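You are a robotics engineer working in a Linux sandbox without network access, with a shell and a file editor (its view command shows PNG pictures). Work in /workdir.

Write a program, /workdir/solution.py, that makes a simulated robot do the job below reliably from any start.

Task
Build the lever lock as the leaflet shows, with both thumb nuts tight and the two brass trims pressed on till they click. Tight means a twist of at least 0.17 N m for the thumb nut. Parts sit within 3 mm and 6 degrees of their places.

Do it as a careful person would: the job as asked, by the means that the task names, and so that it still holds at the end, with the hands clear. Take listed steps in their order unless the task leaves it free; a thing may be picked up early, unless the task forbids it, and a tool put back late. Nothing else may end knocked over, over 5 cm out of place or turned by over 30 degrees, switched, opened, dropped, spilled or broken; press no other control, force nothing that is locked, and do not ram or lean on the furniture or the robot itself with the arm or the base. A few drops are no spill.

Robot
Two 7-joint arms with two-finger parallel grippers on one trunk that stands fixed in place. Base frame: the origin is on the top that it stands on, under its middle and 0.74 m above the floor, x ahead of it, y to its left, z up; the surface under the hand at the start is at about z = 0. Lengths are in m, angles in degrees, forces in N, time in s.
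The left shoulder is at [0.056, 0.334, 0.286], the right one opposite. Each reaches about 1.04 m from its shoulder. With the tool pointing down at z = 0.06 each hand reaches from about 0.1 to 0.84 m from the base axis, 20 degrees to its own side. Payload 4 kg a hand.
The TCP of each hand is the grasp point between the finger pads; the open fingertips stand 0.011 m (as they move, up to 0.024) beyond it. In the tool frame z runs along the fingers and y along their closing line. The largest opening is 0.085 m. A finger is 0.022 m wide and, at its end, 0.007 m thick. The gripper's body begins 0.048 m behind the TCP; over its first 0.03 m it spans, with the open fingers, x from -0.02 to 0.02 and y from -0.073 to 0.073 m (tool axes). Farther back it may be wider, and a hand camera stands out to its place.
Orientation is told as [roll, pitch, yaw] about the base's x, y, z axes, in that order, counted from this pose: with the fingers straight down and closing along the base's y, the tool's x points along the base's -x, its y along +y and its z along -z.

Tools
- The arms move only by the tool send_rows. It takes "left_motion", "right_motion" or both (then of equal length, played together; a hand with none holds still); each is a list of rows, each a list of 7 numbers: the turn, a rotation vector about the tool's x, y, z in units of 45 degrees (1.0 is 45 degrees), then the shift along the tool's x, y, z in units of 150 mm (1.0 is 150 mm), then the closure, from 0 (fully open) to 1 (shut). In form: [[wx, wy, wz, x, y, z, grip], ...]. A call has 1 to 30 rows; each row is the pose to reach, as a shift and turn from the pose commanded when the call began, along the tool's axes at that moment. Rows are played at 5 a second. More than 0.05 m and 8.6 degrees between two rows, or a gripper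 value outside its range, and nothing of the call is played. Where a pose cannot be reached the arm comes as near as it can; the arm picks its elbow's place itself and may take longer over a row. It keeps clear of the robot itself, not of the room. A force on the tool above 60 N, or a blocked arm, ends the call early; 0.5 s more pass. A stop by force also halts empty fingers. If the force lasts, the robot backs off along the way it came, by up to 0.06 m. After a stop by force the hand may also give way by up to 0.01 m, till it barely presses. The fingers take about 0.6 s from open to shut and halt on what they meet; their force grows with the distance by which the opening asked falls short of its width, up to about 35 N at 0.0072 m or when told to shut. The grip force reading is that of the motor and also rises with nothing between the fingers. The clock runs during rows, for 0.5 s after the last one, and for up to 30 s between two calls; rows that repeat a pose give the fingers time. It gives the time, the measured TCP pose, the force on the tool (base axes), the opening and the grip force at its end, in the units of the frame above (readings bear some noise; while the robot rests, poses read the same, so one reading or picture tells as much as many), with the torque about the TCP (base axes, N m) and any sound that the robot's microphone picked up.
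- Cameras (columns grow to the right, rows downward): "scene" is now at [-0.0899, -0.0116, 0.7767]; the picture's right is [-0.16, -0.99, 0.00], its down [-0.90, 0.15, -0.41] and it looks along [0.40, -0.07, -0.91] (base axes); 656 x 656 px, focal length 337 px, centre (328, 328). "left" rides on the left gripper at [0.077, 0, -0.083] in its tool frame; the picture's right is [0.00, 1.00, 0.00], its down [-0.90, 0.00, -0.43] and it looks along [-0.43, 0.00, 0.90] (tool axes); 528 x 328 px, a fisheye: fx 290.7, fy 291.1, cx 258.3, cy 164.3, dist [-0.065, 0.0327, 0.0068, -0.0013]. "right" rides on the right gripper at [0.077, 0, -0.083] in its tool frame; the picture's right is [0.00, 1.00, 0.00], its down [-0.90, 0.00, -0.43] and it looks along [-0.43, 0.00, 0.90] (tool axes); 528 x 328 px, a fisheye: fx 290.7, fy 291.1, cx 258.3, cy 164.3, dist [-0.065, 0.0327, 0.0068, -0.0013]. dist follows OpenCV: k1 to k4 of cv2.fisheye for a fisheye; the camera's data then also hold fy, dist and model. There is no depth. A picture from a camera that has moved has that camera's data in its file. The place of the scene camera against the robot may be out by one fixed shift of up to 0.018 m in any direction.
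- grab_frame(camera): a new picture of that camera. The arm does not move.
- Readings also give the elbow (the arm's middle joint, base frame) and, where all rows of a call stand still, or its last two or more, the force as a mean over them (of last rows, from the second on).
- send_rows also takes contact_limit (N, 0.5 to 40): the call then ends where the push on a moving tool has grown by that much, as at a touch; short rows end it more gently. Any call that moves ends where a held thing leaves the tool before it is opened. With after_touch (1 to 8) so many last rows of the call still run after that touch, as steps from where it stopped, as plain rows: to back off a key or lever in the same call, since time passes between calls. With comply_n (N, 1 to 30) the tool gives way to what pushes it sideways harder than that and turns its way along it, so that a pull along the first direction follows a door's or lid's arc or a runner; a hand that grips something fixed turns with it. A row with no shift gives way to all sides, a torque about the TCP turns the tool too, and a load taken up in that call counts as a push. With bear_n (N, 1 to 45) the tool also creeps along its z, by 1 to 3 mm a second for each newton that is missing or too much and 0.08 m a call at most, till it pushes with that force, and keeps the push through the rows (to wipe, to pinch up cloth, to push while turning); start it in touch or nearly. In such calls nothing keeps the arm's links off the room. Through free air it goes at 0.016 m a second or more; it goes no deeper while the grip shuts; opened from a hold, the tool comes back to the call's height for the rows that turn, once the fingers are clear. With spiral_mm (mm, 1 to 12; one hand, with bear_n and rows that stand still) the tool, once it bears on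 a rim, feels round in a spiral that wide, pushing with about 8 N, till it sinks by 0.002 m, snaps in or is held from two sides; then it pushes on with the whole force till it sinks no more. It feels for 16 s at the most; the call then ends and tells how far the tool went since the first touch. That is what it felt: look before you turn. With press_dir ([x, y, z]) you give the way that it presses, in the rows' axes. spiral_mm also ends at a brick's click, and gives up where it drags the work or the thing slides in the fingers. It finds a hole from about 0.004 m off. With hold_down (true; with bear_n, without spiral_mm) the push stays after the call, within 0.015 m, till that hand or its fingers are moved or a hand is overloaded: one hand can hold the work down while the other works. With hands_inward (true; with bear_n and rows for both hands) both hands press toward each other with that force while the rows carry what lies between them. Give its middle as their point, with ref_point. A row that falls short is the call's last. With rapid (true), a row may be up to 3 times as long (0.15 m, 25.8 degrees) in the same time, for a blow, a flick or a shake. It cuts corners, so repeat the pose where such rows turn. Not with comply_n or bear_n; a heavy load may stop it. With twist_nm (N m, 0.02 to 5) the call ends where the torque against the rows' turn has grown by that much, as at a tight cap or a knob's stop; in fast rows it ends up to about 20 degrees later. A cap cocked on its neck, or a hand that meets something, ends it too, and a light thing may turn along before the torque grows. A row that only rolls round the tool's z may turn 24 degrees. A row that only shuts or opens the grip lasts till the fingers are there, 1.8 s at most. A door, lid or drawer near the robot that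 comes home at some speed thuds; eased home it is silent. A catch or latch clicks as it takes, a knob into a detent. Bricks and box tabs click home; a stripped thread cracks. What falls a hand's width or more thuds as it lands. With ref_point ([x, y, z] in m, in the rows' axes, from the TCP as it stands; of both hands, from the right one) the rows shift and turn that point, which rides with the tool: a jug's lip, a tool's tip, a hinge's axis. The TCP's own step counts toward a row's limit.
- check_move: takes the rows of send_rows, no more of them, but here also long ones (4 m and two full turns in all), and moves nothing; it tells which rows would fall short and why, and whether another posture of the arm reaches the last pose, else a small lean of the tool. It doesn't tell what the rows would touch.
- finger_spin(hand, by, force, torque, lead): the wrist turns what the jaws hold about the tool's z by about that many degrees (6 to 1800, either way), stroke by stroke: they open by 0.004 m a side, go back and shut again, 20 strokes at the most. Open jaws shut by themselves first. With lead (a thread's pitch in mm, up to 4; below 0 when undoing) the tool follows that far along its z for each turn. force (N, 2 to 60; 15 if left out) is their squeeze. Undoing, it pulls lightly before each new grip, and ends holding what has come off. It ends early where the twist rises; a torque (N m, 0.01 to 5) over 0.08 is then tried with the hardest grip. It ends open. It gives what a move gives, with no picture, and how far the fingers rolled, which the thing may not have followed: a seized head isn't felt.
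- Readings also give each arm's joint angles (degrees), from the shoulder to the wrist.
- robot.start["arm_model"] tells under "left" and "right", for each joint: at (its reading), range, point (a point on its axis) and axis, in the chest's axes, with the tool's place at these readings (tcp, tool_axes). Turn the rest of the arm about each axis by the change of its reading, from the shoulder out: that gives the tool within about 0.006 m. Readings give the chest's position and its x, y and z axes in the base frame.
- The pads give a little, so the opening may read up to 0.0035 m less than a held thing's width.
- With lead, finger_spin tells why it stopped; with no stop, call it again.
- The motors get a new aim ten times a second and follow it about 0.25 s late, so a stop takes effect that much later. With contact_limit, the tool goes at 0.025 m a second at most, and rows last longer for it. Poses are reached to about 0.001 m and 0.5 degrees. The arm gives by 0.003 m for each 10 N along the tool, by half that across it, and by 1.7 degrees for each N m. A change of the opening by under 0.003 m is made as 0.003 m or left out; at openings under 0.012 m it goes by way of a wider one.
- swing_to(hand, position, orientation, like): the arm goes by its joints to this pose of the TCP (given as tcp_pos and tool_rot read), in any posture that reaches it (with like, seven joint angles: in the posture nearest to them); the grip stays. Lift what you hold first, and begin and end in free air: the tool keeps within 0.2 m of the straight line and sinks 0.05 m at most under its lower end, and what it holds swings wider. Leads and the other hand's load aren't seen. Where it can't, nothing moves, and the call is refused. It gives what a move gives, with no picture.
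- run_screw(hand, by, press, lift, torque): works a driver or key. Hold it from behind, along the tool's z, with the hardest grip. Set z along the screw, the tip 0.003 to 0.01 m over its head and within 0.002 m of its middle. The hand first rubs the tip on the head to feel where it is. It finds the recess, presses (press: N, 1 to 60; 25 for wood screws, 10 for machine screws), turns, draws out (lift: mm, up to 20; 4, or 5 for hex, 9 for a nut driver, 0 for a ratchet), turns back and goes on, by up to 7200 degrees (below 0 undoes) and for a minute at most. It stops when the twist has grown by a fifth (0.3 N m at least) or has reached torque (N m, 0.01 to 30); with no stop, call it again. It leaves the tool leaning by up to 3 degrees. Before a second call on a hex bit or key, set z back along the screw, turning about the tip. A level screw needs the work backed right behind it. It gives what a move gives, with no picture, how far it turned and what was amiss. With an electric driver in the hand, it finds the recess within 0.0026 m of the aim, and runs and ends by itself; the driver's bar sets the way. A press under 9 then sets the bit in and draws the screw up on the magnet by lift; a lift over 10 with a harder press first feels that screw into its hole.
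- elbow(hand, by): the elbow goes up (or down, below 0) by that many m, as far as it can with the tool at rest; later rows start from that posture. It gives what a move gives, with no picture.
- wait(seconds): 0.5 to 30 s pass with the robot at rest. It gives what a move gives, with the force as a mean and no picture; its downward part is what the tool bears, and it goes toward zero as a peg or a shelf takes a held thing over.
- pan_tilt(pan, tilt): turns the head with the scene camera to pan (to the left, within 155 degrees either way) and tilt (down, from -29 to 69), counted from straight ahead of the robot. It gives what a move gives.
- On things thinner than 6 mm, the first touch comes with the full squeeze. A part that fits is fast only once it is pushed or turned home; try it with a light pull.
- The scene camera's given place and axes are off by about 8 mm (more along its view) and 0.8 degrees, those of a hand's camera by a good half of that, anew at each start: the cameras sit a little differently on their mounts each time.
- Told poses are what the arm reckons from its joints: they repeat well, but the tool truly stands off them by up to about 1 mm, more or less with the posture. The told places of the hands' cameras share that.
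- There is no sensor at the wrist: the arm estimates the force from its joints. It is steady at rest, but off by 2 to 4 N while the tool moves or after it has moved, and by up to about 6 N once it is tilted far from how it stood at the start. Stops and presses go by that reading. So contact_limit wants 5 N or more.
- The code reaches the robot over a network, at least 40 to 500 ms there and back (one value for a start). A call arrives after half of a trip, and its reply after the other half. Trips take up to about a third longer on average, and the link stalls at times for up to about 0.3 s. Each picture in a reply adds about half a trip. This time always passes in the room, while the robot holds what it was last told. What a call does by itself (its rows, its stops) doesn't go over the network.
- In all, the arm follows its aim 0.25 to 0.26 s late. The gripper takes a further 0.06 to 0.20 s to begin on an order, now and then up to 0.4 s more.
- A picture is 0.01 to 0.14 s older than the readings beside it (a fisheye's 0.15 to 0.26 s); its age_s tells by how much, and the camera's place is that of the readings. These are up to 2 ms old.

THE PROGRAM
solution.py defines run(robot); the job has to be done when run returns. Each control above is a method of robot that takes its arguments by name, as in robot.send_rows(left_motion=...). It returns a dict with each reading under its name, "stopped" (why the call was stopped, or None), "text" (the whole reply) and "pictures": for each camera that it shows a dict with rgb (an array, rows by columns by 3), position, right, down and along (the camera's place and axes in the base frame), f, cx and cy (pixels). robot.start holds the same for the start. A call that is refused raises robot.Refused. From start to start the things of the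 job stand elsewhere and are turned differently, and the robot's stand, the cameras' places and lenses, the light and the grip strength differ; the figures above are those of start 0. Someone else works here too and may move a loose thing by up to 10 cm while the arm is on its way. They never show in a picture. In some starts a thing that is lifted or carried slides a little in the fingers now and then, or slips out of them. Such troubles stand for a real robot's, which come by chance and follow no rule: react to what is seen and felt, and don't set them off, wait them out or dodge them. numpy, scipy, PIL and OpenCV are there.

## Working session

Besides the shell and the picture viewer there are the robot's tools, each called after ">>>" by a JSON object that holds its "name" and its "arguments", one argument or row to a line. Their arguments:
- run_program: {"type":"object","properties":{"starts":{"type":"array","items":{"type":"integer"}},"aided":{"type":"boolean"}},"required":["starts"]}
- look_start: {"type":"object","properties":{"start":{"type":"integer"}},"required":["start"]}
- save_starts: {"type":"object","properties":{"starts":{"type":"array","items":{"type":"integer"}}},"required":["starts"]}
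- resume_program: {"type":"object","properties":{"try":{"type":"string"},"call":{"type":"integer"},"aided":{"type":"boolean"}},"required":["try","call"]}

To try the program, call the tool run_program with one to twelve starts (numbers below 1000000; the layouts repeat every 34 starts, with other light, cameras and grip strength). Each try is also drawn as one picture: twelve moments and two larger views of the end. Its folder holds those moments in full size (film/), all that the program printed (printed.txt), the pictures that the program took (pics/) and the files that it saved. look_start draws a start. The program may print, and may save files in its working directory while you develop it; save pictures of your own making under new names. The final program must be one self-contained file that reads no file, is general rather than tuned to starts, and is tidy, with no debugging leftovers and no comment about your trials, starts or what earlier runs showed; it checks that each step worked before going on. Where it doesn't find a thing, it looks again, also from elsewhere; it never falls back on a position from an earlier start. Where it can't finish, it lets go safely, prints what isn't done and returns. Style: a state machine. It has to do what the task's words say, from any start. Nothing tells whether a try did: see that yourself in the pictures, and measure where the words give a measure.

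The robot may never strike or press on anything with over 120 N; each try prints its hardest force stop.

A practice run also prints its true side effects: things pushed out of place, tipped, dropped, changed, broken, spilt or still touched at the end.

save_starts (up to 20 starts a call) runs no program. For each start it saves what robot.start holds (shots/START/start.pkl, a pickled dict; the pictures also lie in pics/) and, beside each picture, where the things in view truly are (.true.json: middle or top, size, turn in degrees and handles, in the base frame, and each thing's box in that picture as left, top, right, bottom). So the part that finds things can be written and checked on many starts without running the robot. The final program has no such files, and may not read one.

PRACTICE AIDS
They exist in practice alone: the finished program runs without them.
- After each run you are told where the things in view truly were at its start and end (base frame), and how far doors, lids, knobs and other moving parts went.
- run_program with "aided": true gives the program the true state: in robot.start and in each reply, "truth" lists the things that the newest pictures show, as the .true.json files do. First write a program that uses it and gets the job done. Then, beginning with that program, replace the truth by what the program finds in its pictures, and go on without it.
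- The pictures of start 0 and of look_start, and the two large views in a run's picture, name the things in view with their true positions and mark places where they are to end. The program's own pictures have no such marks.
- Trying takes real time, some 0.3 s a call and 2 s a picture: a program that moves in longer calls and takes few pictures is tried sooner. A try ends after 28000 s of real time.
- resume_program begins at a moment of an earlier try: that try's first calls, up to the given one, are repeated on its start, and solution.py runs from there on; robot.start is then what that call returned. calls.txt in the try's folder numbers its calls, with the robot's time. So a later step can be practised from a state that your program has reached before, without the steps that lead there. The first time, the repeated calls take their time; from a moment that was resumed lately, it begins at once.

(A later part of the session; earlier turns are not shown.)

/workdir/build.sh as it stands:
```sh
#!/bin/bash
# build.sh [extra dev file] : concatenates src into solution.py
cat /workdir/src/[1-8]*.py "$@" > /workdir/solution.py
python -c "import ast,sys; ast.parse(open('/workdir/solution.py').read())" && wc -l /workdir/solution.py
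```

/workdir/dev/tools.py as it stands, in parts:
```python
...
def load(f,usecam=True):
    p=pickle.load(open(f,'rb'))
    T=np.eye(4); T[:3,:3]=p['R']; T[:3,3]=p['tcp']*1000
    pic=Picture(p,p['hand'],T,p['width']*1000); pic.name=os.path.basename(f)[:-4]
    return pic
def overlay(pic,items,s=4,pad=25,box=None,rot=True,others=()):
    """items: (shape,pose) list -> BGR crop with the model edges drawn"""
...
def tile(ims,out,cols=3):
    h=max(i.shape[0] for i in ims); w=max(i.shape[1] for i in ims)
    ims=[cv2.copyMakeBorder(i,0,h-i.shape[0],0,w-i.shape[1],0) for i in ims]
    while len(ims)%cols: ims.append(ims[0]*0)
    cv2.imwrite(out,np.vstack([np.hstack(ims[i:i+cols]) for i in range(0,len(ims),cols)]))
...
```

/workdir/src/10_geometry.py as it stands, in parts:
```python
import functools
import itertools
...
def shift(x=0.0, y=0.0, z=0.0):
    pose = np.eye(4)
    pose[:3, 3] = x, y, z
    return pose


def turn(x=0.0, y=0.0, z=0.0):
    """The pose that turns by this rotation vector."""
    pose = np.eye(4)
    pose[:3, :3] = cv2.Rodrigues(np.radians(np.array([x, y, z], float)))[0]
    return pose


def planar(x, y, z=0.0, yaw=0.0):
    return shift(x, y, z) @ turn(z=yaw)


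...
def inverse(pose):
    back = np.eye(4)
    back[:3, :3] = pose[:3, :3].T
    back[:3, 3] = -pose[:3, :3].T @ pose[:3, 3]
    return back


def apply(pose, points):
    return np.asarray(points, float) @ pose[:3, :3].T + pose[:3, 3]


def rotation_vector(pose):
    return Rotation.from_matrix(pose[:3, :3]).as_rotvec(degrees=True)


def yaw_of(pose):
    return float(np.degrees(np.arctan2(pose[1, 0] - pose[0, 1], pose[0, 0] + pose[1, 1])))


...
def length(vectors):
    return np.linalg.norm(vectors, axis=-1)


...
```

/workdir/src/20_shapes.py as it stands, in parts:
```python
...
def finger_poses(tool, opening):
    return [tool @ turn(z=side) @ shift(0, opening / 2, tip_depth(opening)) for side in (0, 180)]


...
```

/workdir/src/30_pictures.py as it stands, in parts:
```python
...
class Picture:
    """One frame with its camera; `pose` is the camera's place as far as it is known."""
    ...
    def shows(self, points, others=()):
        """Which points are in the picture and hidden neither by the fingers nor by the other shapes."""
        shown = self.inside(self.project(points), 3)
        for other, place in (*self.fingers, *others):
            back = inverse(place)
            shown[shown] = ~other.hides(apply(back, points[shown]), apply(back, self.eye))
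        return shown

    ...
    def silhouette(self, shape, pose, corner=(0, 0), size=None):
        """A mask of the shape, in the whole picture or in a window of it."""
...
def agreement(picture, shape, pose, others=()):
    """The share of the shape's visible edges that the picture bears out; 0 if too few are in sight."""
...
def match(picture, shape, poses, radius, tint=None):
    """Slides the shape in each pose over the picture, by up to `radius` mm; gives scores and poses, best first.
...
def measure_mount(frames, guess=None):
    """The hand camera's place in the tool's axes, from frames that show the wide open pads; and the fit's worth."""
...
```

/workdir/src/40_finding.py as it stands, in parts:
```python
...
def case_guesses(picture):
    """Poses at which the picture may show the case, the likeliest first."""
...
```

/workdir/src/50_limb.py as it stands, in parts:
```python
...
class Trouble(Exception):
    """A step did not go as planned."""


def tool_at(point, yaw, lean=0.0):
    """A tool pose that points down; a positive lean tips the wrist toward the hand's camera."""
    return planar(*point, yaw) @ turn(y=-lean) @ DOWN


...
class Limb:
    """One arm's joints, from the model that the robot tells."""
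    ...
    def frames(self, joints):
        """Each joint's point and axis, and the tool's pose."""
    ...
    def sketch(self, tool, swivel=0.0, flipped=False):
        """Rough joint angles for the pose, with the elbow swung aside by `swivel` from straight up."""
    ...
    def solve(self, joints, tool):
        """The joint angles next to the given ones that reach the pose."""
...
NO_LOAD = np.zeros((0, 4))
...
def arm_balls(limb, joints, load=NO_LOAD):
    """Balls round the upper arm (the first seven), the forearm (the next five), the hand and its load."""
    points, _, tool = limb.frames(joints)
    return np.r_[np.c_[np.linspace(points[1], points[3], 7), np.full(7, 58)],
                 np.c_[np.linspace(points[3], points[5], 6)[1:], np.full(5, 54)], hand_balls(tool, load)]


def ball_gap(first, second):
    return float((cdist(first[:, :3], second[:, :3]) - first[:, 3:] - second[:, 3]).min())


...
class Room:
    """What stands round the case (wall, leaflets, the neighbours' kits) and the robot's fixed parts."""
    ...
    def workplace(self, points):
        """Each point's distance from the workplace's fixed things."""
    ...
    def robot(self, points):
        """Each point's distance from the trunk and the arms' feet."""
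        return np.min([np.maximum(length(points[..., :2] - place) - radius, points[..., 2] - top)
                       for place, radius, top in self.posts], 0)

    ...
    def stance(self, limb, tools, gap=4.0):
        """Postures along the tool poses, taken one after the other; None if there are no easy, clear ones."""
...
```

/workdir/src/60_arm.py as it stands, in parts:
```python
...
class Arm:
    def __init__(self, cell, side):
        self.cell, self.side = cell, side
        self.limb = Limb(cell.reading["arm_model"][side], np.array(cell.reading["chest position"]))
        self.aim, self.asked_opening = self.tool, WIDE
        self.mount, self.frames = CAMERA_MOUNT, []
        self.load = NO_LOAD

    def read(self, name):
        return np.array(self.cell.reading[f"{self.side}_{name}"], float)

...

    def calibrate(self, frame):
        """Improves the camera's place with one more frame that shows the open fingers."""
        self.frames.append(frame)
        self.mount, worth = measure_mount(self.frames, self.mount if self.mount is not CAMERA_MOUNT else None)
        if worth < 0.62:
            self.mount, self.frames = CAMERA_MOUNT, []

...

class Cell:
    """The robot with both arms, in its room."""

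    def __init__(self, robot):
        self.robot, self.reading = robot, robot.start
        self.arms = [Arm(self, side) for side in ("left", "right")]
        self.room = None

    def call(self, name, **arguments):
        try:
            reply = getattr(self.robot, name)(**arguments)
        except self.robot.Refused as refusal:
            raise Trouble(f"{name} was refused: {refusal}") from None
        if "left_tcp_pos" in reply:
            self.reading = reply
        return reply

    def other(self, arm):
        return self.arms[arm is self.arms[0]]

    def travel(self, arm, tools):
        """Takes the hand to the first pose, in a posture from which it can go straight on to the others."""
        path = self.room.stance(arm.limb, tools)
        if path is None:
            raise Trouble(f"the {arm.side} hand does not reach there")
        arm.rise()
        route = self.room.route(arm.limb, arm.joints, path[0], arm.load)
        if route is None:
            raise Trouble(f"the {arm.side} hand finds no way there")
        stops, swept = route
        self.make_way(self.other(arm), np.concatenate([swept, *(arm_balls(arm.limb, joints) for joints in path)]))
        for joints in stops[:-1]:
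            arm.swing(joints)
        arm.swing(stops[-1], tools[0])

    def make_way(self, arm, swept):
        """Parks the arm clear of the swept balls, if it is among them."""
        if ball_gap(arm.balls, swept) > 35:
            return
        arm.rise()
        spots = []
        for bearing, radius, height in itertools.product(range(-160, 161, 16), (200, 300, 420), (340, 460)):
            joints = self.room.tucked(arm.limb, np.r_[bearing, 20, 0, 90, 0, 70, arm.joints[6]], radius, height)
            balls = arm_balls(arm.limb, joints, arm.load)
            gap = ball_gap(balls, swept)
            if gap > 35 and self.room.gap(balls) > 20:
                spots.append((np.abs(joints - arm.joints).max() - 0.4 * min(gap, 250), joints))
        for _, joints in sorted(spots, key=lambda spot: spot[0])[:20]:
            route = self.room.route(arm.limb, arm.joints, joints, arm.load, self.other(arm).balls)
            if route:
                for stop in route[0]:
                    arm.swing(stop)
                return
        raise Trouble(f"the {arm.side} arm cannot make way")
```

```bash
cd /workdir && python - <<'EOF'
import re
p='src/60_arm.py'; s=open(p).read()
old=s[s.index('    def calibrate(self, frame):'):s.index('class Cell:')]
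new='''    def picture(self, frame):
        """The frame as a picture from this hand; the first ones with open fingers also place the camera."""
        if self.opening > WIDE - 0.6 and len(self.frames) < 8:
            mount, worth = measure_mount([*self.frames, frame], self.mount if self.frames else None)
            if worth > 0.62:
                self.mount, self.frames = mount, [*self.frames, frame]
        picture = Picture(frame, self.side, self.tool, self.opening)
        picture.pose = self.tool @ self.mount
        return picture

    def look(self):
        time.sleep(0.3)
        return self.picture(self.cell.call("grab_frame", camera=self.side)["pictures"][self.side])


'''
s=s.replace(old,new)
s=s.replace('''        self.load = NO_LOAD

    def read''','''        self.load = NO_LOAD
        self.lens = self.picture(cell.reading["pictures"][side])

    def read''')
open(p,'w').write(s)
EOF
cat > src/65_views.py <<'EOF'


# ----------------------------------------------------------------------------------------------
# Choosing views of the bench
# ----------------------------------------------------------------------------------------------

class Lookout:
    SIGHT = 450

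    def __init__(self, cell):
        self.cell, self.clear = cell, {}
        for arm in cell.arms:
            lens = arm.lens
            hidden = np.max([lens.silhouette(*finger) for finger in lens.fingers], 0)
            self.clear[arm] = cv2.erode(1 - hidden, np.ones((25, 25), np.uint8), borderValue=0).astype(bool)

    def framed(self, arm, tool, spots):
        """Which spots lie near enough, well inside the picture and beside the fingers."""
        local, clear = apply(inverse(tool @ arm.mount), spots), self.clear[arm]
        pixels = np.clip(arm.lens.pixels(local).astype(int), 0, np.array(clear.shape[::-1]) - 1)
        return clear[pixels[:, 1], pixels[:, 0]] & (length(local) < self.SIGHT)

    def shown(self, arm, tool, joints, spots):
        """Which of those are hidden neither by the robot nor by a leaflet."""
        shown = self.framed(arm, tool, spots)
        rays = np.linspace(spots[shown], (tool @ arm.mount)[:3, 3], 14)[1:-2]
        balls = np.r_[arm_balls(arm.limb, joints)[:12], self.cell.other(arm).balls]
        gaps = (cdist(rays.reshape(-1, 3), balls[:, :3]) - balls[:, 3]).min(1).reshape(rays.shape[:2])
        room = self.cell.room
        shown[shown] = np.min([gaps, room.robot(rays), room.workplace(rays)], (0, 1)) > 0
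        return shown

    def views(self, spots, height, avoid=()):
        """Arms and tool poses that show the most spots for the least travel, best first."""
        cells = np.unique(np.round(spots[:, :2] / 90), axis=0) * 90
        options = []
        for arm, place, yaw, lean in itertools.product(self.cell.arms, cells, range(0, 360, 30), (-15, 10)):
            ahead = 77 - (height + 83) * np.tan(np.radians(15 + lean))
            tool = tool_at(apply(planar(*place, height, yaw), [ahead, 0, 0]), yaw, lean)
            joints = arm.limb.sketch(tool)
            eye = (tool @ arm.mount)[:3, 3]
            if 22 < joints[3] < 142 and all(length(eye - other) > 70 for other in avoid):
                cost = 1 + np.abs(joints - arm.joints).max() / 120 + 0.2 * (lean > 0)
                options.append((-self.framed(arm, tool, spots).sum() / cost, len(options), cost, arm, tool))
        heapq.heapify(options)
        while options and options[0][0] < 0:
            _, index, cost, arm, tool = heapq.heappop(options)
            if cost is None:
                yield arm, tool
                continue
            path = self.cell.room.stance(arm.limb, [tool], gap=20)
            if path:
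                crowded = ball_gap(arm_balls(arm.limb, path[0]), self.cell.other(arm).balls) < 35
                count = (self.framed(arm, tool, spots) if crowded else self.shown(arm, tool, path[0], spots)).sum()
                heapq.heappush(options, (-count / (cost + crowded), index, None, arm, tool))

    def look(self, spots, height, avoid=()):
        """Takes the best picture of the spots that can be had; gives it with the spots that it shows."""
        for arm, tool in itertools.islice(self.views(spots, height, avoid), 12):
            try:
                self.cell.travel(arm, [tool])
            except NoWay:
                continue
            return arm.look(), self.shown(arm, arm.tool, arm.joints, spots)
        raise NoWay("no camera gets a view of that place")
EOF
sed -i 's/^import functools/import functools\nimport heapq/' src/10_geometry.py
python - <<'EOF'
p='/workdir/src/50_limb.py'; s=open(p).read()
s=s.replace('''    """A step did not go as planned."""
''','''    """A step did not go as planned."""


class NoWay(Trouble):
    """No safe motion was found; nothing has been touched."""
''')
open(p,'w').write(s)
p='/workdir/src/60_arm.py'; s=open(p).read()
s=s.replace('raise Trouble(f"the {arm.side} hand does not','raise NoWay(f"the {arm.side} hand does not').replace('raise Trouble(f"the {arm.side} hand finds','raise NoWay(f"the {arm.side} hand finds').replace('raise Trouble(f"the {arm.side} arm cannot','raise NoWay(f"the {arm.side} arm cannot').replace('raise Trouble(f"{name} was refused','raise NoWay(f"{name} was refused')
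open(p,'w').write(s)
EOF
cat > dev/fake.py <<'EOF'
# kinematic stand-in for the robot, for testing planners offline
exec(open('/workdir/dev/tools.py').read())
class Fake:
    class Refused(Exception): pass
    def __init__(s,k):
        s.start=pickle.load(open(f'/workdir/shots/{k}/start.pkl','rb')); s.r=dict(s.start); s.t=0; s.log=[]
        s.L={h:Limb(s.start['arm_model'][h],np.array(s.start['chest position'])) for h in ('left','right')}
    def set(s,h,q):
        T=s.L[h].frames(q)[2]; s.r=dict(s.r); s.r[h+'_joint angles']=q; s.r[h+'_tcp_pos']=T[:3,3]/1000
        s.r[h+'_tool_rot']=Rotation.from_matrix((T@DOWN)[:3,:3]).as_euler('xyz',degrees=True); return s.r
    def swing_to(s,hand,position,orientation,like):
        d=np.abs(np.array(like)-s.r[hand+'_joint angles']).max(); s.t+=d/20+0.5; s.log.append((hand[0],round(d)))
        return s.set(hand,np.array(like))
    def send_rows(s,**k):
        for h in ('left','right'):
            if h+'_motion' in k:
                q=np.array(s.r[h+'_joint angles']); T=s.L[h].frames(q)[2]
                for row in k[h+'_motion']:
                    q=s.L[h].solve(q,T@shift(*np.array(row[3:6])*150)@turn(*np.array(row[:3])*45)); s.t+=0.2
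                s.set(h,q)
        s.t+=0.5
        return s.r
    def grab_frame(s,camera): return s.r
CASES=pickle.load(open('/workdir/dev/cases.pkl','rb'))
time.sleep=lambda t:None
EOF
cat > dev/t_survey.py <<'EOF'
exec(open('/workdir/dev/fake.py').read())
for k in map(int,sys.argv[1:]):
    f=Fake(k); t0=time.time(); cell=Cell(f); C=planar(*CASES[k][:2,3],0,yaw_of(CASES[k]))
    for a in cell.arms: a.frames*=8
    cell.room=Room(C,[a.limb for a in cell.arms]); lo=Lookout(cell)
    spots=apply(C,np.array(list(itertools.product(range(-480,401,30),range(-300,351,30),[8])),float))
    spots=spots[(cell.room.workplace(spots)>10)&(cell.room.robot(spots)>10)]
    out=[len(spots)]
    try:
        while len(spots)>8 and len(out)<16:
            p,sh=lo.look(spots,240); spots=spots[~sh]; out.append((p.camera[0],len(spots)))
    except Trouble as e: out.append(e)
    print(k,'cpu %.0f sim %.0f'%(time.time()-t0,f.t),out,f.log,flush=True)
EOF
python dev/t_survey.py 0 2 4 13
```

```text
0 cpu 6 sim 29 [562, ('r', 351), ('r', 219), ('l', 112), ('l', 78), ('r', 51), ('l', 25), ('r', 8)] [('r', 36), ('r', 48), ('l', 95), ('l', 33), ('r', 23), ('l', 45), ('r', 51), ('r', 83), ('r', 83)]
2 cpu 5 sim 12 [572, ('r', 396), ('l', 236), ('l', 122), ('r', 72), ('l', 38), ('r', 5)] [('r', 17), ('l', 16), ('l', 43), ('r', 34), ('l', 35), ('r', 39)]
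4 cpu 5 sim 27 [574, ('r', 368), ('r', 215), ('l', 137), ('r', 70), ('l', 39), ('l', 21), ('r', 12), ('l', 5)] [('r', 39), ('r', 38), ('l', 60), ('r', 71), ('l', 46), ('l', 61), ('r', 61), ('l', 33), ('l', 33)]
13 cpu 5 sim 19 [569, ('r', 370), ('l', 207), ('r', 117), ('l', 68), ('r', 38), ('r', 8)] [('r', 22), ('l', 46), ('r', 35), ('r', 27), ('l', 34), ('r', 62), ('r', 90)]
```

```bash
cd /workdir && (python dev/t_survey.py 1 3 5 6 7 8 9 10 11 12 14 15 16 17 18 > /tmp/a.txt 2>&1 & python dev/t_survey.py 19 20 21 22 23 24 25 26 27 28 29 30 31 32 33 > /tmp/b.txt 2>&1; wait); cat /tmp/a.txt /tmp/b.txt | sed "s/[(),']//g" | cut -c1-200
```

```text
1 cpu 7 sim 25 [559 l 350 r 197 l 83 r 54 l 37 l 22 r 12 l 8] [l 75 r 85 l 16 l 11 r 24 l 31 l 54 r 36 r 35 l 27]
3 cpu 5 sim 28 [582 l 373 r 239 l 118 r 62 l 20 l 6] [l 19 r 25 l 44 l 44 l 44 l 44 r 25 l 80 l 40 l 40 l 49]
5 cpu 6 sim 21 [574 r 366 l 195 r 128 l 76 r 46 l 14 r 9 r 5] [r 18 l 68 r 23 l 30 r 30 l 61 r 44 r 66]
6 cpu 6 sim 23 [566 r 373 l 207 r 121 l 78 r 36 r 13 r 9 r 5] [r 44 l 75 r 31 l 18 r 54 r 54 r 56 r 50]
7 cpu 5 sim 15 [583 l 391 r 252 l 148 r 90 l 22 l 13 r 8] [l 17 r 23 l 37 r 19 l 48 l 60 r 33]
8 cpu 5 sim 16 [574 r 367 l 191 r 130 l 68 r 40 l 11 l 5] [r 19 l 37 r 23 l 30 r 30 l 66 l 36]
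9 cpu 10 sim 29 [572 r 363 r 219 r 132 r 78 r 36 r 22 r 16 NoWayno camera gets a view of that place] [r 48 r 38 r 42 r 48 r 91 r 94 r 24 r 16 r 47 r 29]
10 cpu 6 sim 37 [573 l 370 l 209 l 114 l 75 r 47 r 29 l 14 l 6] [l 28 l 43 l 45 l 276 r 84 r 71 l 64 l 46]
11 cpu 6 sim 26 [562 r 367 r 219 r 135 l 72 l 33 r 11 l 6] [r 45 r 29 r 81 l 88 l 38 l 37 r 121 l 11]
12 cpu 7 sim 31 [573 r 362 r 214 r 134 r 76 r 44 r 14 l 6] [r 37 r 38 r 41 r 34 l 40 r 53 r 60 r 60 r 60 r 60 l 37]
14 cpu 6 sim 13 [581 r 384 l 206 r 130 l 57 r 28 l 7] [r 17 l 18 r 28 l 42 r 43 l 46]
15 cpu 6 sim 19 [570 r 391 l 260 r 158 r 76 r 46 l 25 l 7] [r 12 l 31 r 59 r 39 r 39 r 57 l 20 l 40]
16 cpu 6 sim 15 [572 l 368 r 234 l 138 l 77 r 36 l 17 r 4] [l 31 r 23 l 44 l 47 r 22 l 34 r 32]
17 cpu 6 sim 14 [581 l 364 r 236 l 138 r 82 l 31 r 17 l 8] [l 26 r 17 l 35 r 20 l 43 r 36 l 42]
18 cpu 7 sim 17 [567 l 372 r 181 l 124 l 66 r 31 l 12 r 7] [l 30 r 64 l 20 l 26 r 42 l 34 r 57]
19 cpu 5 sim 12 [582 l 378 r 212 l 139 l 75 r 30 r 5] [l 17 r 35 l 19 l 36 r 36 r 35]
20 cpu 7 sim 37 [571 r 367 r 194 r 116 l 73 l 39 r 22 l 12 r 7] [r 31 r 44 r 59 l 65 l 64 l 50 r 43 l 50 l 106 l 81 r 36]
21 cpu 6 sim 15 [581 l 377 r 216 l 142 l 79 r 34 r 22 l 13 r 6] [l 19 r 27 l 27 l 36 r 13 r 35 l 17 r 51]
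22 cpu 6 sim 16 [573 l 369 r 208 l 114 r 66 r 42 l 20 l 11 l 5] [l 31 r 16 l 41 r 20 r 39 l 39 l 20 l 37]
23 cpu 6 sim 24 [572 l 372 l 226 l 125 l 93 l 57 l 32 r 15 l 6] [l 31 l 28 l 36 l 18 l 65 r 55 l 68 r 55 l 35]
24 cpu 6 sim 22 [571 l 382 l 210 r 132 l 95 l 55 r 26 l 3] [l 32 l 44 r 49 l 24 l 40 l 40 r 50 l 33 l 33]
25 cpu 6 sim 30 [561 l 363 r 185 l 126 l 67 r 40 l 24 r 10 r 5] [l 41 r 72 l 22 l 31 r 24 l 52 r 71 r 103 r 103]
26 cpu 6 sim 19 [583 r 391 l 215 l 148 r 103 r 63 l 17 l 10 l 3] [r 38 l 50 l 30 r 24 r 27 l 64 l 29 l 34]
27 cpu 8 sim 31 [560 l 358 r 202 l 127 l 68 r 42 l 30 r 19 l 14 l 8] [l 24 r 61 l 33 l 53 r 23 l 64 r 143 l 33 l 47 l 47]
28 cpu 7 sim 28 [570 r 357 r 209 r 133 r 87 r 50 r 34 l 22 r 11 l 0] [r 40 r 38 l 29 r 36 r 30 r 42 r 25 r 25 l 23 r 44 r 44 l 31 l 31]
29 cpu 6 sim 14 [581 l 372 r 230 l 141 r 78 l 41 r 23 l 4] [l 29 r 17 l 22 r 20 l 38 r 36 l 44]
30 cpu 6 sim 35 [567 r 376 l 206 r 124 l 74 l 30 l 15 r 9 l 2] [r 20 l 51 r 72 l 44 l 49 l 49 r 62 r 19 l 57 l 31 r 76 l 23 l 23]
31 cpu 6 sim 17 [573 l 371 r 233 l 139 l 63 r 30 r 14 l 6] [l 28 r 24 l 52 l 64 r 22 r 41 l 34]
32 cpu 6 sim 19 [571 r 366 r 229 r 104 l 66 l 45 l 21 r 5] [r 16 r 30 r 36 l 52 l 15 l 17 r 33 l 56 r 25]
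33 cpu 9 sim 41 [571 r 378 r 208 r 128 r 67 r 34 r 21 r 12 l 3] [r 13 r 39 r 40 r 91 r 94 r 24 r 24 r 107 r 62 r 47 r 32 l 136]
```

```bash
cd /workdir && cat > dev/r_survey.py <<'EOF'


def run(robot):
    import pickle
    np.set_printoptions(precision=2,suppress=True,linewidth=200)
    cell=Cell(robot); t0=time.time()
    g=case_guesses(Picture(robot.start['pictures']['scene'],'scene'))
    C=planar(*g[0][1][:2,3],0,yaw_of(g[0][1])); print([round(x[0],2) for x in g[:4]],C[:3,3],yaw_of(C))
    cell.room=Room(C,[a.limb for a in cell.arms]); lo=Lookout(cell)
    pics=[]
    def keep(p,name):
        a=[a for a in cell.arms if a.side==p.camera][0]
        d={k:v for k,v in vars(p).items() if k not in('image','fingers','edge_field')}; d['name']=name; pics.append(d)
        print(name,p.camera,'t',cell.reading['time_s'],'real %.0f'%(time.time()-t0),a.tool[:3,3],'aim err',(inverse(a.aim)@a.tool)[:3,3],a.joints,len(a.frames),a.mount[:3,3],flush=True)
    for a in cell.arms: keep(a.lens,'start')
    lo.SIGHT=300
    p,sh=lo.look(apply(C,np.array(list(itertools.product((-90,0,90),(-80,0,80),[30])),float)),160); keep(p,'case')
    near=match(p,CASE,[C@turn(z=y) for y in (-4,-2,0,2,4)],30)[0]
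    C=fit([p],CASE,near[1],[5,5,3,.5,.5,3]); print('case',near[0],agreement(p,CASE,C),C[:3,3],rotation_vector(C))
    C0=C; C=planar(*C[:2,3],0,yaw_of(C)); cell.room=Room(C,[a.limb for a in cell.arms]); lo.SIGHT=450
    spots=apply(C,np.array(list(itertools.product(range(-480,401,30),range(-300,351,30),[8])),float))
    spots=spots[(cell.room.workplace(spots)>10)&(cell.room.robot(spots)>10)]
    try:
        while len(spots)>8 and len(pics)<14:
            p,sh=lo.look(spots,240); spots=spots[~sh]; keep(p,'view%d'%len(spots))
    except Trouble as e: print('TROUBLE',e)
    pickle.dump(dict(pics=pics,case=C0,mounts={a.side:a.mount for a in cell.arms}),open('survey.pkl','wb'))
EOF
./build.sh dev/r_survey.py
```

```text
959 /workdir/solution.py
```

>>> {"name": "run_program", "arguments": {
  "starts": [0,2,4,33]
}}

```text
start 0: the program ran to its end; ended at 52 s after 19 calls; force stops 0; side effects: none; picture: runs/008_start0/film.png
truly, at the start (base frame, m): latch bolt middle [0.24, 0.137, 0.009], turned 92.0 degrees; latch spring middle [0.387, -0.128, 0.007], turned -140.0 degrees; latch follower middle [0.075, 0.079, 0.011], turned 70.0 degrees; snib slide middle [0.507, 0.227, 0.01], turned -31.0 degrees; dead bolt middle [0.188, 0.255, 0.012], turned 172.0 degrees; red lever plate middle [0.481, -0.111, 0.018], turned -90.0 degrees; blue lever plate middle [0.425, -0.205, 0.018], turned -90.0 degrees; yellow lever plate middle [0.481, -0.017, 0.018], turned -90.0 degrees; green lever plate middle [0.425, -0.017, 0.018], turned -90.0 degrees; purple lever plate middle [0.425, -0.111, 0.018], turned -90.0 degrees; key barrel middle [0.16, -0.083, 0.011], turned 5.0 degrees; spacer sleeve middle [0.316, -0.475, 0.013], turned 48.0 degrees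; spacer sleeve middle [0.217, -0.212, 0.013], turned 175.0 degrees; clear lock plate middle [0.224, -0.339, 0.009], turned 146.0 degrees; spindle knob middle [0.507, -0.376, 0.012], turned 145.0 degrees; lever key middle [0.452, -0.298, 0.044], turned -94.0 degrees
truly, at the end (base frame, m): latch bolt middle [0.24, 0.137, 0.009], turned 92.0 degrees; latch spring middle [0.387, -0.128, 0.007], turned -140.0 degrees; latch follower middle [0.075, 0.079, 0.011], turned 70.0 degrees; snib slide middle [0.507, 0.227, 0.01], turned -31.0 degrees; dead bolt middle [0.188, 0.255, 0.012], turned 172.0 degrees; red lever plate middle [0.481, -0.111, 0.018], turned -90.0 degrees; blue lever plate middle [0.425, -0.205, 0.018], turned -90.0 degrees; yellow lever plate middle [0.481, -0.017, 0.018], turned -90.0 degrees; green lever plate middle [0.425, -0.017, 0.018], turned -90.0 degrees; purple lever plate middle [0.425, -0.111, 0.018], turned -90.0 degrees; key barrel middle [0.16, -0.083, 0.011], turned 5.0 degrees; spacer sleeve middle [0.316, -0.475, 0.013], turned 48.0 degrees; spacer sleeve middle [0.217, -0.212, 0.013], turned 175.0 degrees; clear lock plate middle [0.224, -0.339, 0.009], turned 146.0 degrees; spindle knob middle [0.507, -0.376, 0.012], turned 145.0 degrees; lever key middle [0.452, -0.298, 0.044], turned -94.0 degrees
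[0.89, 0.65, 0.6, 0.54] [ 281.39 -104.19    0.  ] -89.7032721194704
start left t 0.0 real 19 [396.1 233.5 328. ] aim err [0. 0. 0.] [-43.   32.6 -94.6  94.9  32.5  88.3 126.5] 1 [ 72.14   1.97 -75.24]
start right t 0.0 real 19 [ 447.4 -107.1  318.4] aim err [0. 0. 0.] [  8.5  22.2 -32.   80.2  11.8  80.8 139.5] 1 [ 74.07  -0.18 -78.3 ]
case right t 14.8 real 27 [ 336.4 -129.   160.4] aim err [ 0.1  -0.57 -0.39] [ 23.2  21.6  -2.  112.3 -14.2  55.6 133.8] 2 [ 73.94  -0.28 -78.53]
case 0.594482958316803 0.7682725712687515 [ 292.49 -110.78    0.24] [  0.01  -0.08 -90.04]
view355 right t 18.0 real 31 [336.9 -38.4 239.8] aim err [-0.18  0.19  0.16] [ 35.8  20.4   0.   96.3 -14.5  70.1 119.9] 3 [ 73.93  -0.28 -78.53]
view238 right t 21.8 real 35 [ 426.3 -308.6  239.5] aim err [ 0.14 -0.28  0.56] [ -0.7  21.4   2.7  94.9  -7.8  77.3 156. ] 4 [ 73.95  -0.26 -78.53]
view115 left t 27.9 real 40 [231.6 246.8 240. ] aim err [-0.05 -0.14 -0.01] [  4.7 -20.8  -0.1 137.3 -15.2  55.6  62.7] 2 [ 72.16   2.08 -75.25]
view83 right t 33.9 real 45 [ 246.9 -399.   240.2] aim err [-0.37 -0.32 -0.31] [-92.7  12.3 -78.9 119.    8.   73.1 159.3] 5 [ 73.96  -0.28 -78.52]
view50 left t 37.5 real 49 [473.9 218.4 240.2] aim err [ 0.59 -0.21 -0.05] [ 10.2  11.2  -1.7 109.2  -5.8  45.6  21.9] 3 [ 72.15   2.11 -75.27]
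view25 left t 42.2 real 53 [  66.8 -142.1  239.7] aim err [ 0.12 -0.58  0.34] [ 80.   21.8   0.2  94.2 -16.4  59.9  77.8] 4 [ 72.13   2.09 -75.33]
view12 left t 47.1 real 57 [ 76.9 180.  240.1] aim err [ 0.12  0.   -0.07] [ 56.7 -12.9   0.1 132.8 -13.4  68.9 129.2] 5 [ 72.12   2.09 -75.35]
view5 right t 52.0 real 61 [ 450.1 -616.8  240. ] aim err [0.19 0.1  0.05] [-44.1  34.2  -1.4  73.4 -10.1  82.9 135.2] 6 [ 73.97  -0.34 -78.47]

start 2: the program ran to its end; ended at 37 s after 14 calls; force stops 0; side effects: none; picture: runs/008_start2/film.png
truly, at the start (base frame, m): latch bolt middle [0.336, 0.681, 0.009], turned -82.0 degrees; latch spring middle [0.311, -0.039, 0.007], turned -52.0 degrees; latch follower middle [0.147, 0.608, 0.011], turned 153.0 degrees; snib slide middle [0.306, 0.585, 0.01], turned -100.0 degrees; dead bolt middle [0.244, 0.516, 0.012], turned -32.0 degrees; red lever plate middle [0.417, 0.334, 0.018], turned -89.0 degrees; blue lever plate middle [0.362, 0.239, 0.018], turned -89.0 degrees; yellow lever plate middle [0.415, 0.428, 0.018], turned -89.0 degrees; green lever plate middle [0.359, 0.427, 0.018], turned -89.0 degrees; purple lever plate middle [0.361, 0.333, 0.018], turned -89.0 degrees; key barrel middle [0.411, 0.689, 0.011], turned -50.0 degrees; spacer sleeve middle [0.2, 0.176, 0.013], turned -156.0 degrees; spacer sleeve middle [0.26, 0.237, 0.013], turned 113.0 degrees; clear lock plate middle [0.084, 0.167, 0.009], turned 1.0 degrees; spindle knob middle [0.503, 0.092, 0.034], turned -1.0 degrees; lever key middle [0.408, 0.144, 0.044], turned -84.0 degrees
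truly, at the end (base frame, m): latch bolt middle [0.336, 0.681, 0.009], turned -82.0 degrees; latch spring middle [0.311, -0.039, 0.007], turned -52.0 degrees; latch follower middle [0.147, 0.608, 0.011], turned 153.0 degrees; snib slide middle [0.306, 0.585, 0.01], turned -100.0 degrees; dead bolt middle [0.244, 0.516, 0.012], turned -32.0 degrees; red lever plate middle [0.417, 0.334, 0.018], turned -89.0 degrees; blue lever plate middle [0.362, 0.239, 0.018], turned -89.0 degrees; yellow lever plate middle [0.415, 0.428, 0.018], turned -89.0 degrees; green lever plate middle [0.359, 0.427, 0.018], turned -89.0 degrees; purple lever plate middle [0.361, 0.333, 0.018], turned -89.0 degrees; key barrel middle [0.411, 0.689, 0.011], turned -50.0 degrees; spacer sleeve middle [0.2, 0.176, 0.013], turned -156.0 degrees; spacer sleeve middle [0.26, 0.237, 0.013], turned 113.0 degrees; clear lock plate middle [0.084, 0.167, 0.009], turned 1.0 degrees; spindle knob middle [0.503, 0.092, 0.034], turned -1.0 degrees; lever key middle [0.408, 0.144, 0.044], turned -84.0 degrees
[0.76, 0.76, 0.75, 0.58] [216.81 347.64   0.  ] -89.70794618948507
start left t 0.0 real 18 [433.1 509.  272.1] aim err [0. 0. 0.] [  -5.9   17.    26.5   94.4   -7.9   70.5 -145.9] 1 [ 73.76   0.18 -88.73]
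start right t 0.0 real 18 [374.9  31.7 307.3] aim err [0. 0. 0.] [ 49.7  23.8   1.5  76.1  -0.6  80.1 131.7] 1 [ 75.79   2.83 -82.51]
case right t 14.3 real 27 [256.6 270.8 160.1] aim err [0.41 0.8  0.01] [ 64.2  57.   -3.1  43.4 -11.   86.  115.2] 2 [ 75.65   2.81 -82.72]
case 0.44487693905830383 0.6576413144924795 [242.27 340.4    0.09] [  0.2   -0.08 -90.04]
view372 right t 17.6 real 31 [256.7 269.9 239.6] aim err [ 0.19 -0.1   0.46] [ 64.2  55.6  -3.8  31.8 -10.5  98.6 112.3] 3 [ 75.61   2.81 -82.8 ]
view224 left t 21.2 real 35 [336.6 669.1 240. ] aim err [-0.22  0.56 -0.06] [ -36.2   31.6   19.4   79.3   -4.    84.5 -155.1] 2 [ 73.69   0.21 -88.83]
view130 left t 25.4 real 39 [ 77.1 539.7 239.7] aim err [-0.17 -0.3   0.26] [ -63.2   -4.9    2.2  126.8   15.2   65.2 -121.9] 3 [ 73.67   0.21 -88.89]
view65 right t 29.0 real 43 [426.7  51.3 240. ] aim err [-0.11 -0.17 -0.03] [ 38.3  36.8   0.9  68.8 -14.7  80.8 115.8] 4 [ 75.59   2.78 -82.85]
view29 right t 32.4 real 47 [156.   38.9 240.3] aim err [ 0.46  0.69 -0.19] [ 65.3  22.   -3.6  93.8  -8.1  75.9 144.2] 5 [ 75.6    2.79 -82.83]
view6 left t 36.2 real 50 [398.9 743.4 239.4] aim err [-0.28  0.39  0.55] [-43.4  31.2  -1.6  78.8  16.7  67.9 -84. ] 4 [ 73.66   0.2  -88.9 ]

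start 4: the program ran to its end; ended at 48 s after 20 calls; force stops 0; side effects: none; picture: runs/008_start4/film.png
truly, at the start (base frame, m): latch bolt middle [0.293, -0.191, 0.009], turned 6.0 degrees; latch spring middle [0.304, 0.064, 0.007], turned -159.0 degrees; latch follower middle [0.542, 0.033, 0.011], turned -46.0 degrees; snib slide middle [0.251, 0.049, 0.01], turned -152.0 degrees; dead bolt middle [0.055, 0.189, 0.012], turned 97.0 degrees; red lever plate middle [0.4, 0.183, 0.018], turned 0.0 degrees; blue lever plate middle [0.494, 0.127, 0.018], turned 0.0 degrees; yellow lever plate middle [0.306, 0.184, 0.018], turned 0.0 degrees; green lever plate middle [0.306, 0.128, 0.018], turned 0.0 degrees; purple lever plate middle [0.4, 0.127, 0.018], turned 0.0 degrees; key barrel middle [0.216, -0.048, 0.011], turned -64.0 degrees; spacer sleeve middle [0.694, 0.001, 0.013], turned 20.0 degrees; spacer sleeve middle [0.564, -0.04, 0.013], turned -8.0 degrees; clear lock plate middle [0.613, -0.169, 0.009], turned -135.0 degrees; spindle knob middle [0.693, 0.28, 0.034], turned -45.0 degrees; lever key middle [0.63, 0.165, 0.044], turned -1.0 degrees
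truly, at the end (base frame, m): latch bolt middle [0.293, -0.191, 0.009], turned 6.0 degrees; latch spring middle [0.304, 0.064, 0.007], turned -159.0 degrees; latch follower middle [0.542, 0.033, 0.011], turned -46.0 degrees; snib slide middle [0.251, 0.049, 0.01], turned -152.0 degrees; dead bolt middle [0.055, 0.189, 0.012], turned 97.0 degrees; red lever plate middle [0.4, 0.183, 0.018], turned 0.0 degrees; blue lever plate middle [0.494, 0.127, 0.018], turned 0.0 degrees; yellow lever plate middle [0.306, 0.184, 0.018], turned 0.0 degrees; green lever plate middle [0.306, 0.128, 0.018], turned 0.0 degrees; purple lever plate middle [0.4, 0.127, 0.018], turned 0.0 degrees; key barrel middle [0.216, -0.048, 0.011], turned -64.0 degrees; spacer sleeve middle [0.694, 0.001, 0.013], turned 20.0 degrees; spacer sleeve middle [0.564, -0.04, 0.013], turned -8.0 degrees; clear lock plate middle [0.613, -0.169, 0.009], turned -135.0 degrees; spindle knob middle [0.693, 0.28, 0.034], turned -45.0 degrees; lever key middle [0.63, 0.165, 0.044], turned -1.0 degrees
[0.87, 0.66, 0.54, 0.51] [409.65  10.87   0.  ] -0.4153953905603474
start left t 0.0 real 18 [405.1 216.1 343.7] aim err [0. 0. 0.] [ -8.6   9.3 -31.6  91.    4.9  81.1 156.8] 1 [ 73.41   5.95 -88.64]
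start right t 0.0 real 18 [ 434.4 -150.1  304.3] aim err [0. 0. 0.] [ -2.6  19.5 -39.1  88.1  12.5  76.9 142.3] 1 [ 74.32  -1.75 -83.44]
case left t 14.8 real 27 [426.9  38.1 158.9] aim err [-0.27 -0.45  1.07] [ 28.3  35.1  -2.5  88.3 -12.8  64.8 125.8] 2 [ 73.46   5.75 -88.74]
case 0.5121068954467773 0.7764588961012903 [409.16  -6.92  -0.73] [-0.11 -0.05 -0.13]
view388 left t 17.7 real 31 [336.7  38.  240.3] aim err [ 0.31 -0.44 -0.23] [ 35.4  20.3  -0.8  96.3 -14.2  69.9 119.6] 3 [ 73.47   5.73 -88.75]
view236 right t 21.7 real 35 [ 606.5 -128.2  239.3] aim err [0.12 0.17 0.76] [ 13.9  50.2  -2.1  42.9  -9.1  97.4 134.4] 2 [ 74.35  -1.72 -83.38]
view139 left t 24.5 real 39 [156.3  38.9 239.8] aim err [0.08 0.54 0.23] [ 52.6   4.7  -4.2 117.2 -16.8  59.9 101.9] 4 [ 73.48   5.64 -88.75]
view87 left t 27.8 real 42 [  66.7 -128.5  239.4] aim err [-0.17  0.01  0.58] [ 79.1  30.3  -3.6  80.5 -10.   78.9 130.5] 5 [ 73.49   5.62 -88.78]
view37 left t 34.2 real 48 [593.5 116.1 240.2] aim err [-0.06 -0.34 -0.19] [27.9 38.7  1.5 64.   9.4 76.9 91.1] 6 [ 73.49   5.57 -88.78]
view24 right t 37.6 real 51 [ 488.2 -156.9  239.8] aim err [-0.09 -0.37  0.18] [ 12.7  26.9   0.4  86.  -15.1  72.5 113.1] 3 [ 74.33  -1.85 -83.34]
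view11 left t 41.7 real 55 [ 76.8  89.8 239.7] aim err [ 0.12 -0.2   0.34] [ 61.5  -0.8  -6.3 123.1 -15.3  64.3 119.9] 7 [ 73.49   5.58 -88.77]
view4 left t 47.6 real 59 [656.  323.2 239.9] aim err [0.22 0.13 0.06] [  2.5  35.9  -1.6  69.2   6.9  66.6 144.2] 8 [ 73.51   5.58 -88.75]

start 33: the program ran to its end; ended at 64 s after 20 calls; force stops 0; side effects: none; picture: runs/008_start33/film.png
truly, at the start (base frame, m): latch bolt middle [0.105, 0.023, 0.009], turned -122.0 degrees; latch spring middle [0.54, 0.017, 0.007], turned -31.0 degrees; latch follower middle [0.213, 0.111, 0.011], turned 129.0 degrees; snib slide middle [0.274, 0.073, 0.01], turned -172.0 degrees; dead bolt middle [0.236, 0.016, 0.012], turned 170.0 degrees; red lever plate middle [0.421, 0.193, 0.018], turned 2.0 degrees; blue lever plate middle [0.517, 0.14, 0.018], turned 2.0 degrees; yellow lever plate middle [0.327, 0.19, 0.018], turned 2.0 degrees; green lever plate middle [0.329, 0.134, 0.018], turned 2.0 degrees; purple lever plate middle [0.423, 0.137, 0.018], turned 2.0 degrees; key barrel middle [0.274, -0.065, 0.011], turned -118.0 degrees; spacer sleeve middle [0.559, 0.078, 0.013], turned 0.0 degrees; spacer sleeve middle [0.767, 0.197, 0.013], turned 41.0 degrees; clear lock plate middle [0.651, -0.127, 0.009], turned -36.0 degrees; spindle knob middle [0.6, 0.025, 0.034], turned 130.0 degrees; lever key middle [0.639, 0.191, 0.044], turned -7.0 degrees
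truly, at the end (base frame, m): latch bolt middle [0.105, 0.023, 0.009], turned -122.0 degrees; latch spring middle [0.54, 0.017, 0.007], turned -31.0 degrees; latch follower middle [0.213, 0.111, 0.011], turned 129.0 degrees; snib slide middle [0.274, 0.073, 0.01], turned -172.0 degrees; dead bolt middle [0.236, 0.016, 0.012], turned 170.0 degrees; red lever plate middle [0.421, 0.193, 0.018], turned 2.0 degrees; blue lever plate middle [0.517, 0.14, 0.018], turned 2.0 degrees; yellow lever plate middle [0.327, 0.19, 0.018], turned 2.0 degrees; green lever plate middle [0.329, 0.134, 0.018], turned 2.0 degrees; purple lever plate middle [0.423, 0.137, 0.018], turned 2.0 degrees; key barrel middle [0.274, -0.065, 0.011], turned -118.0 degrees; spacer sleeve middle [0.559, 0.078, 0.013], turned 0.0 degrees; spacer sleeve middle [0.767, 0.197, 0.013], turned 41.0 degrees; clear lock plate middle [0.651, -0.127, 0.009], turned -36.0 degrees; spindle knob middle [0.6, 0.025, 0.034], turned 130.0 degrees; lever key middle [0.639, 0.191, 0.044], turned -7.0 degrees
[0.86, 0.64, 0.44, 0.43] [422.05 -20.81   0.  ] -0.36468661613895187
start left t 0.0 real 19 [336.  314.1 281.2] aim err [0. 0. 0.] [-105.   -33.9  -67.7  112.4  -31.4   83.  -134.4] 1 [ 77.53  -2.32 -81.84]
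start right t 0.0 real 19 [375.1 -26.5 274.7] aim err [0. 0. 0.] [ 41.7  19.3  -2.9  89.1   1.   71.5 135.4] 1 [ 78.14   1.5  -86.91]
case right t 14.3 real 28 [426.6 -38.2 160.4] aim err [ 0.32  0.22 -0.33] [ 29.7  34.9  -0.2  88.1 -14.1  65.4 127. ] 2 [ 78.02   1.67 -87.08]
case 0.49078983068466187 0.7562469553517068 [410.44  -6.3    1.05] [ 0.15 -0.3  -0.1 ]
view378 right t 17.6 real 32 [426.5 -38.3 240.1] aim err [ 0.28  0.08 -0.03] [ 31.   29.9   1.8  80.9 -14.   77.5 124.8] 3 [ 77.95   1.66 -87.16]
view244 right t 21.3 real 36 [166.4  -0.5 240.4] aim err [ 0.68 -0.5  -0.23] [ 60.5  14.4   0.3 105.  -14.1  68.8 125.8] 4 [ 77.93   1.63 -87.17]
view118 right t 25.2 real 40 [566.5 -53.5 239.5] aim err [-0.28 -0.14  0.56] [ 32.4  36.3  -1.6  68.7  10.4  71.1 113.2] 5 [ 77.95   1.6  -87.15]
view82 right t 35.9 real 48 [ 76.1  89.9 239.7] aim err [ 0.79 -0.1   0.52] [ 74.1  20.9  -3.9  95.7 -14.4  67.3 108.4] 6 [ 77.95   1.62 -87.15]
view56 left t 39.9 real 51 [629.9 192.5 239.7] aim err [-0.56 -0.1   0.16] [  20.    45.4   -2.1   52.6   15.7   87.9 -112.8] 2 [ 77.62  -2.53 -81.73]
view30 right t 54.9 real 61 [   0.2 -193.1  240.4] aim err [ 0.2  -0.2  -0.36] [-159.5  -33.7   62.9  129.    17.8   77.8  120.2] 7 [ 77.93   1.61 -87.19]
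view8 left t 63.3 real 66 [ 591.9 -203.4  240. ] aim err [ 0.26 -0.3   0.07] [43.  60.5 -0.7 21.1 -3.8 84.2 16.5] 3 [ 77.59  -2.44 -81.78]
```

```bash
cd /workdir && cat >> dev/tools.py <<'EOF'
def survey(k):
    f=sorted(glob.glob(f'/workdir/runs/*_start{k}/survey.pkl'))[-1]; d=pickle.load(open(f,'rb')); pics=[]
    for q in d['pics']:
        p=Picture.__new__(Picture); p.__dict__.update(q); p.image=p.rgb.astype(np.float32)
        p.fingers=[(FINGER,pose) for pose in finger_poses(p.tool,p.opening)]; p.pose=p.tool@d['mounts'][p.camera]; pics.append(p)
    return pics,d['case']
def truth(k):
    import json
    return json.load(open(glob.glob(f'/workdir/shots/{k%34}/pics/*scene.true.json')[0]))['things']
EOF
python - <<'EOF'
exec(open('/workdir/dev/tools.py').read())
pics,C=survey(2)
tile([overlay(p,[(CASE,C)] if p.name=='case' else [],1.25,box=[0,0,528,328]) for p in pics],'v/a.png',3)
EOF
```

```text
(no output)
```

View /workdir/v/a.png

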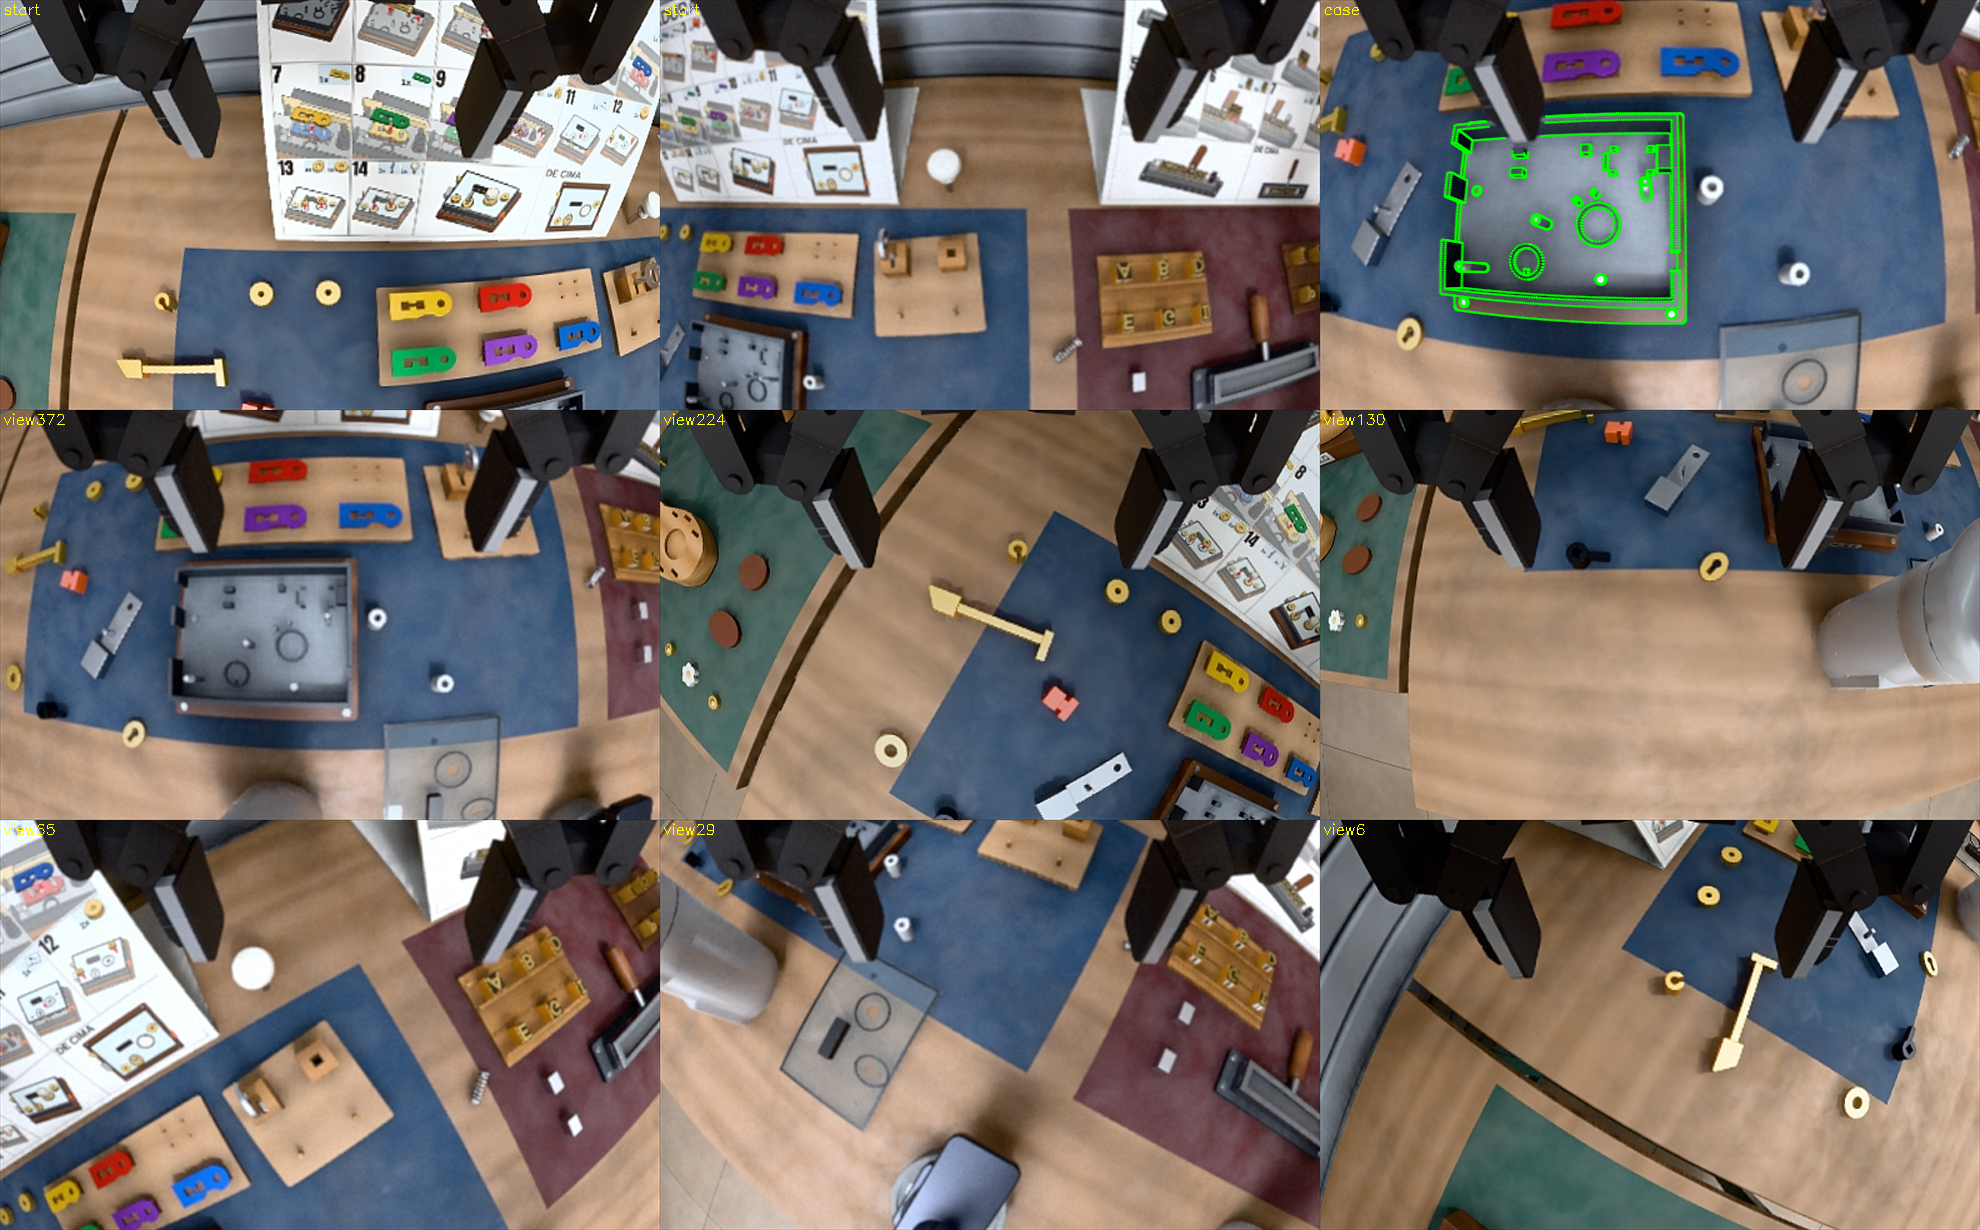

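```bash
cd /workdir && python - <<'EOF'
p='dev/r_survey.py'; s=open(p).read()
i=s.index("        print(name,p.camera"); j=s.index('\n',i)
s=s[:i]+s[j+1:]
s=s.replace("print([round(x[0],2) for x in g[:4]],C[:3,3],yaw_of(C))","print([round(x[0],2) for x in g[:3]],end=' ')").replace("print('case',near[0],agreement(p,CASE,C),C[:3,3],rotation_vector(C))","print('case %.2f'%agreement(p,CASE,C),C[:3,3].round(1),round(yaw_of(C),1))")
s=s.replace("mounts={","start=robot.start,mounts={")
open(p,'w').write(s)
EOF
./build.sh dev/r_survey.py
```

```text
958 /workdir/solution.py
```

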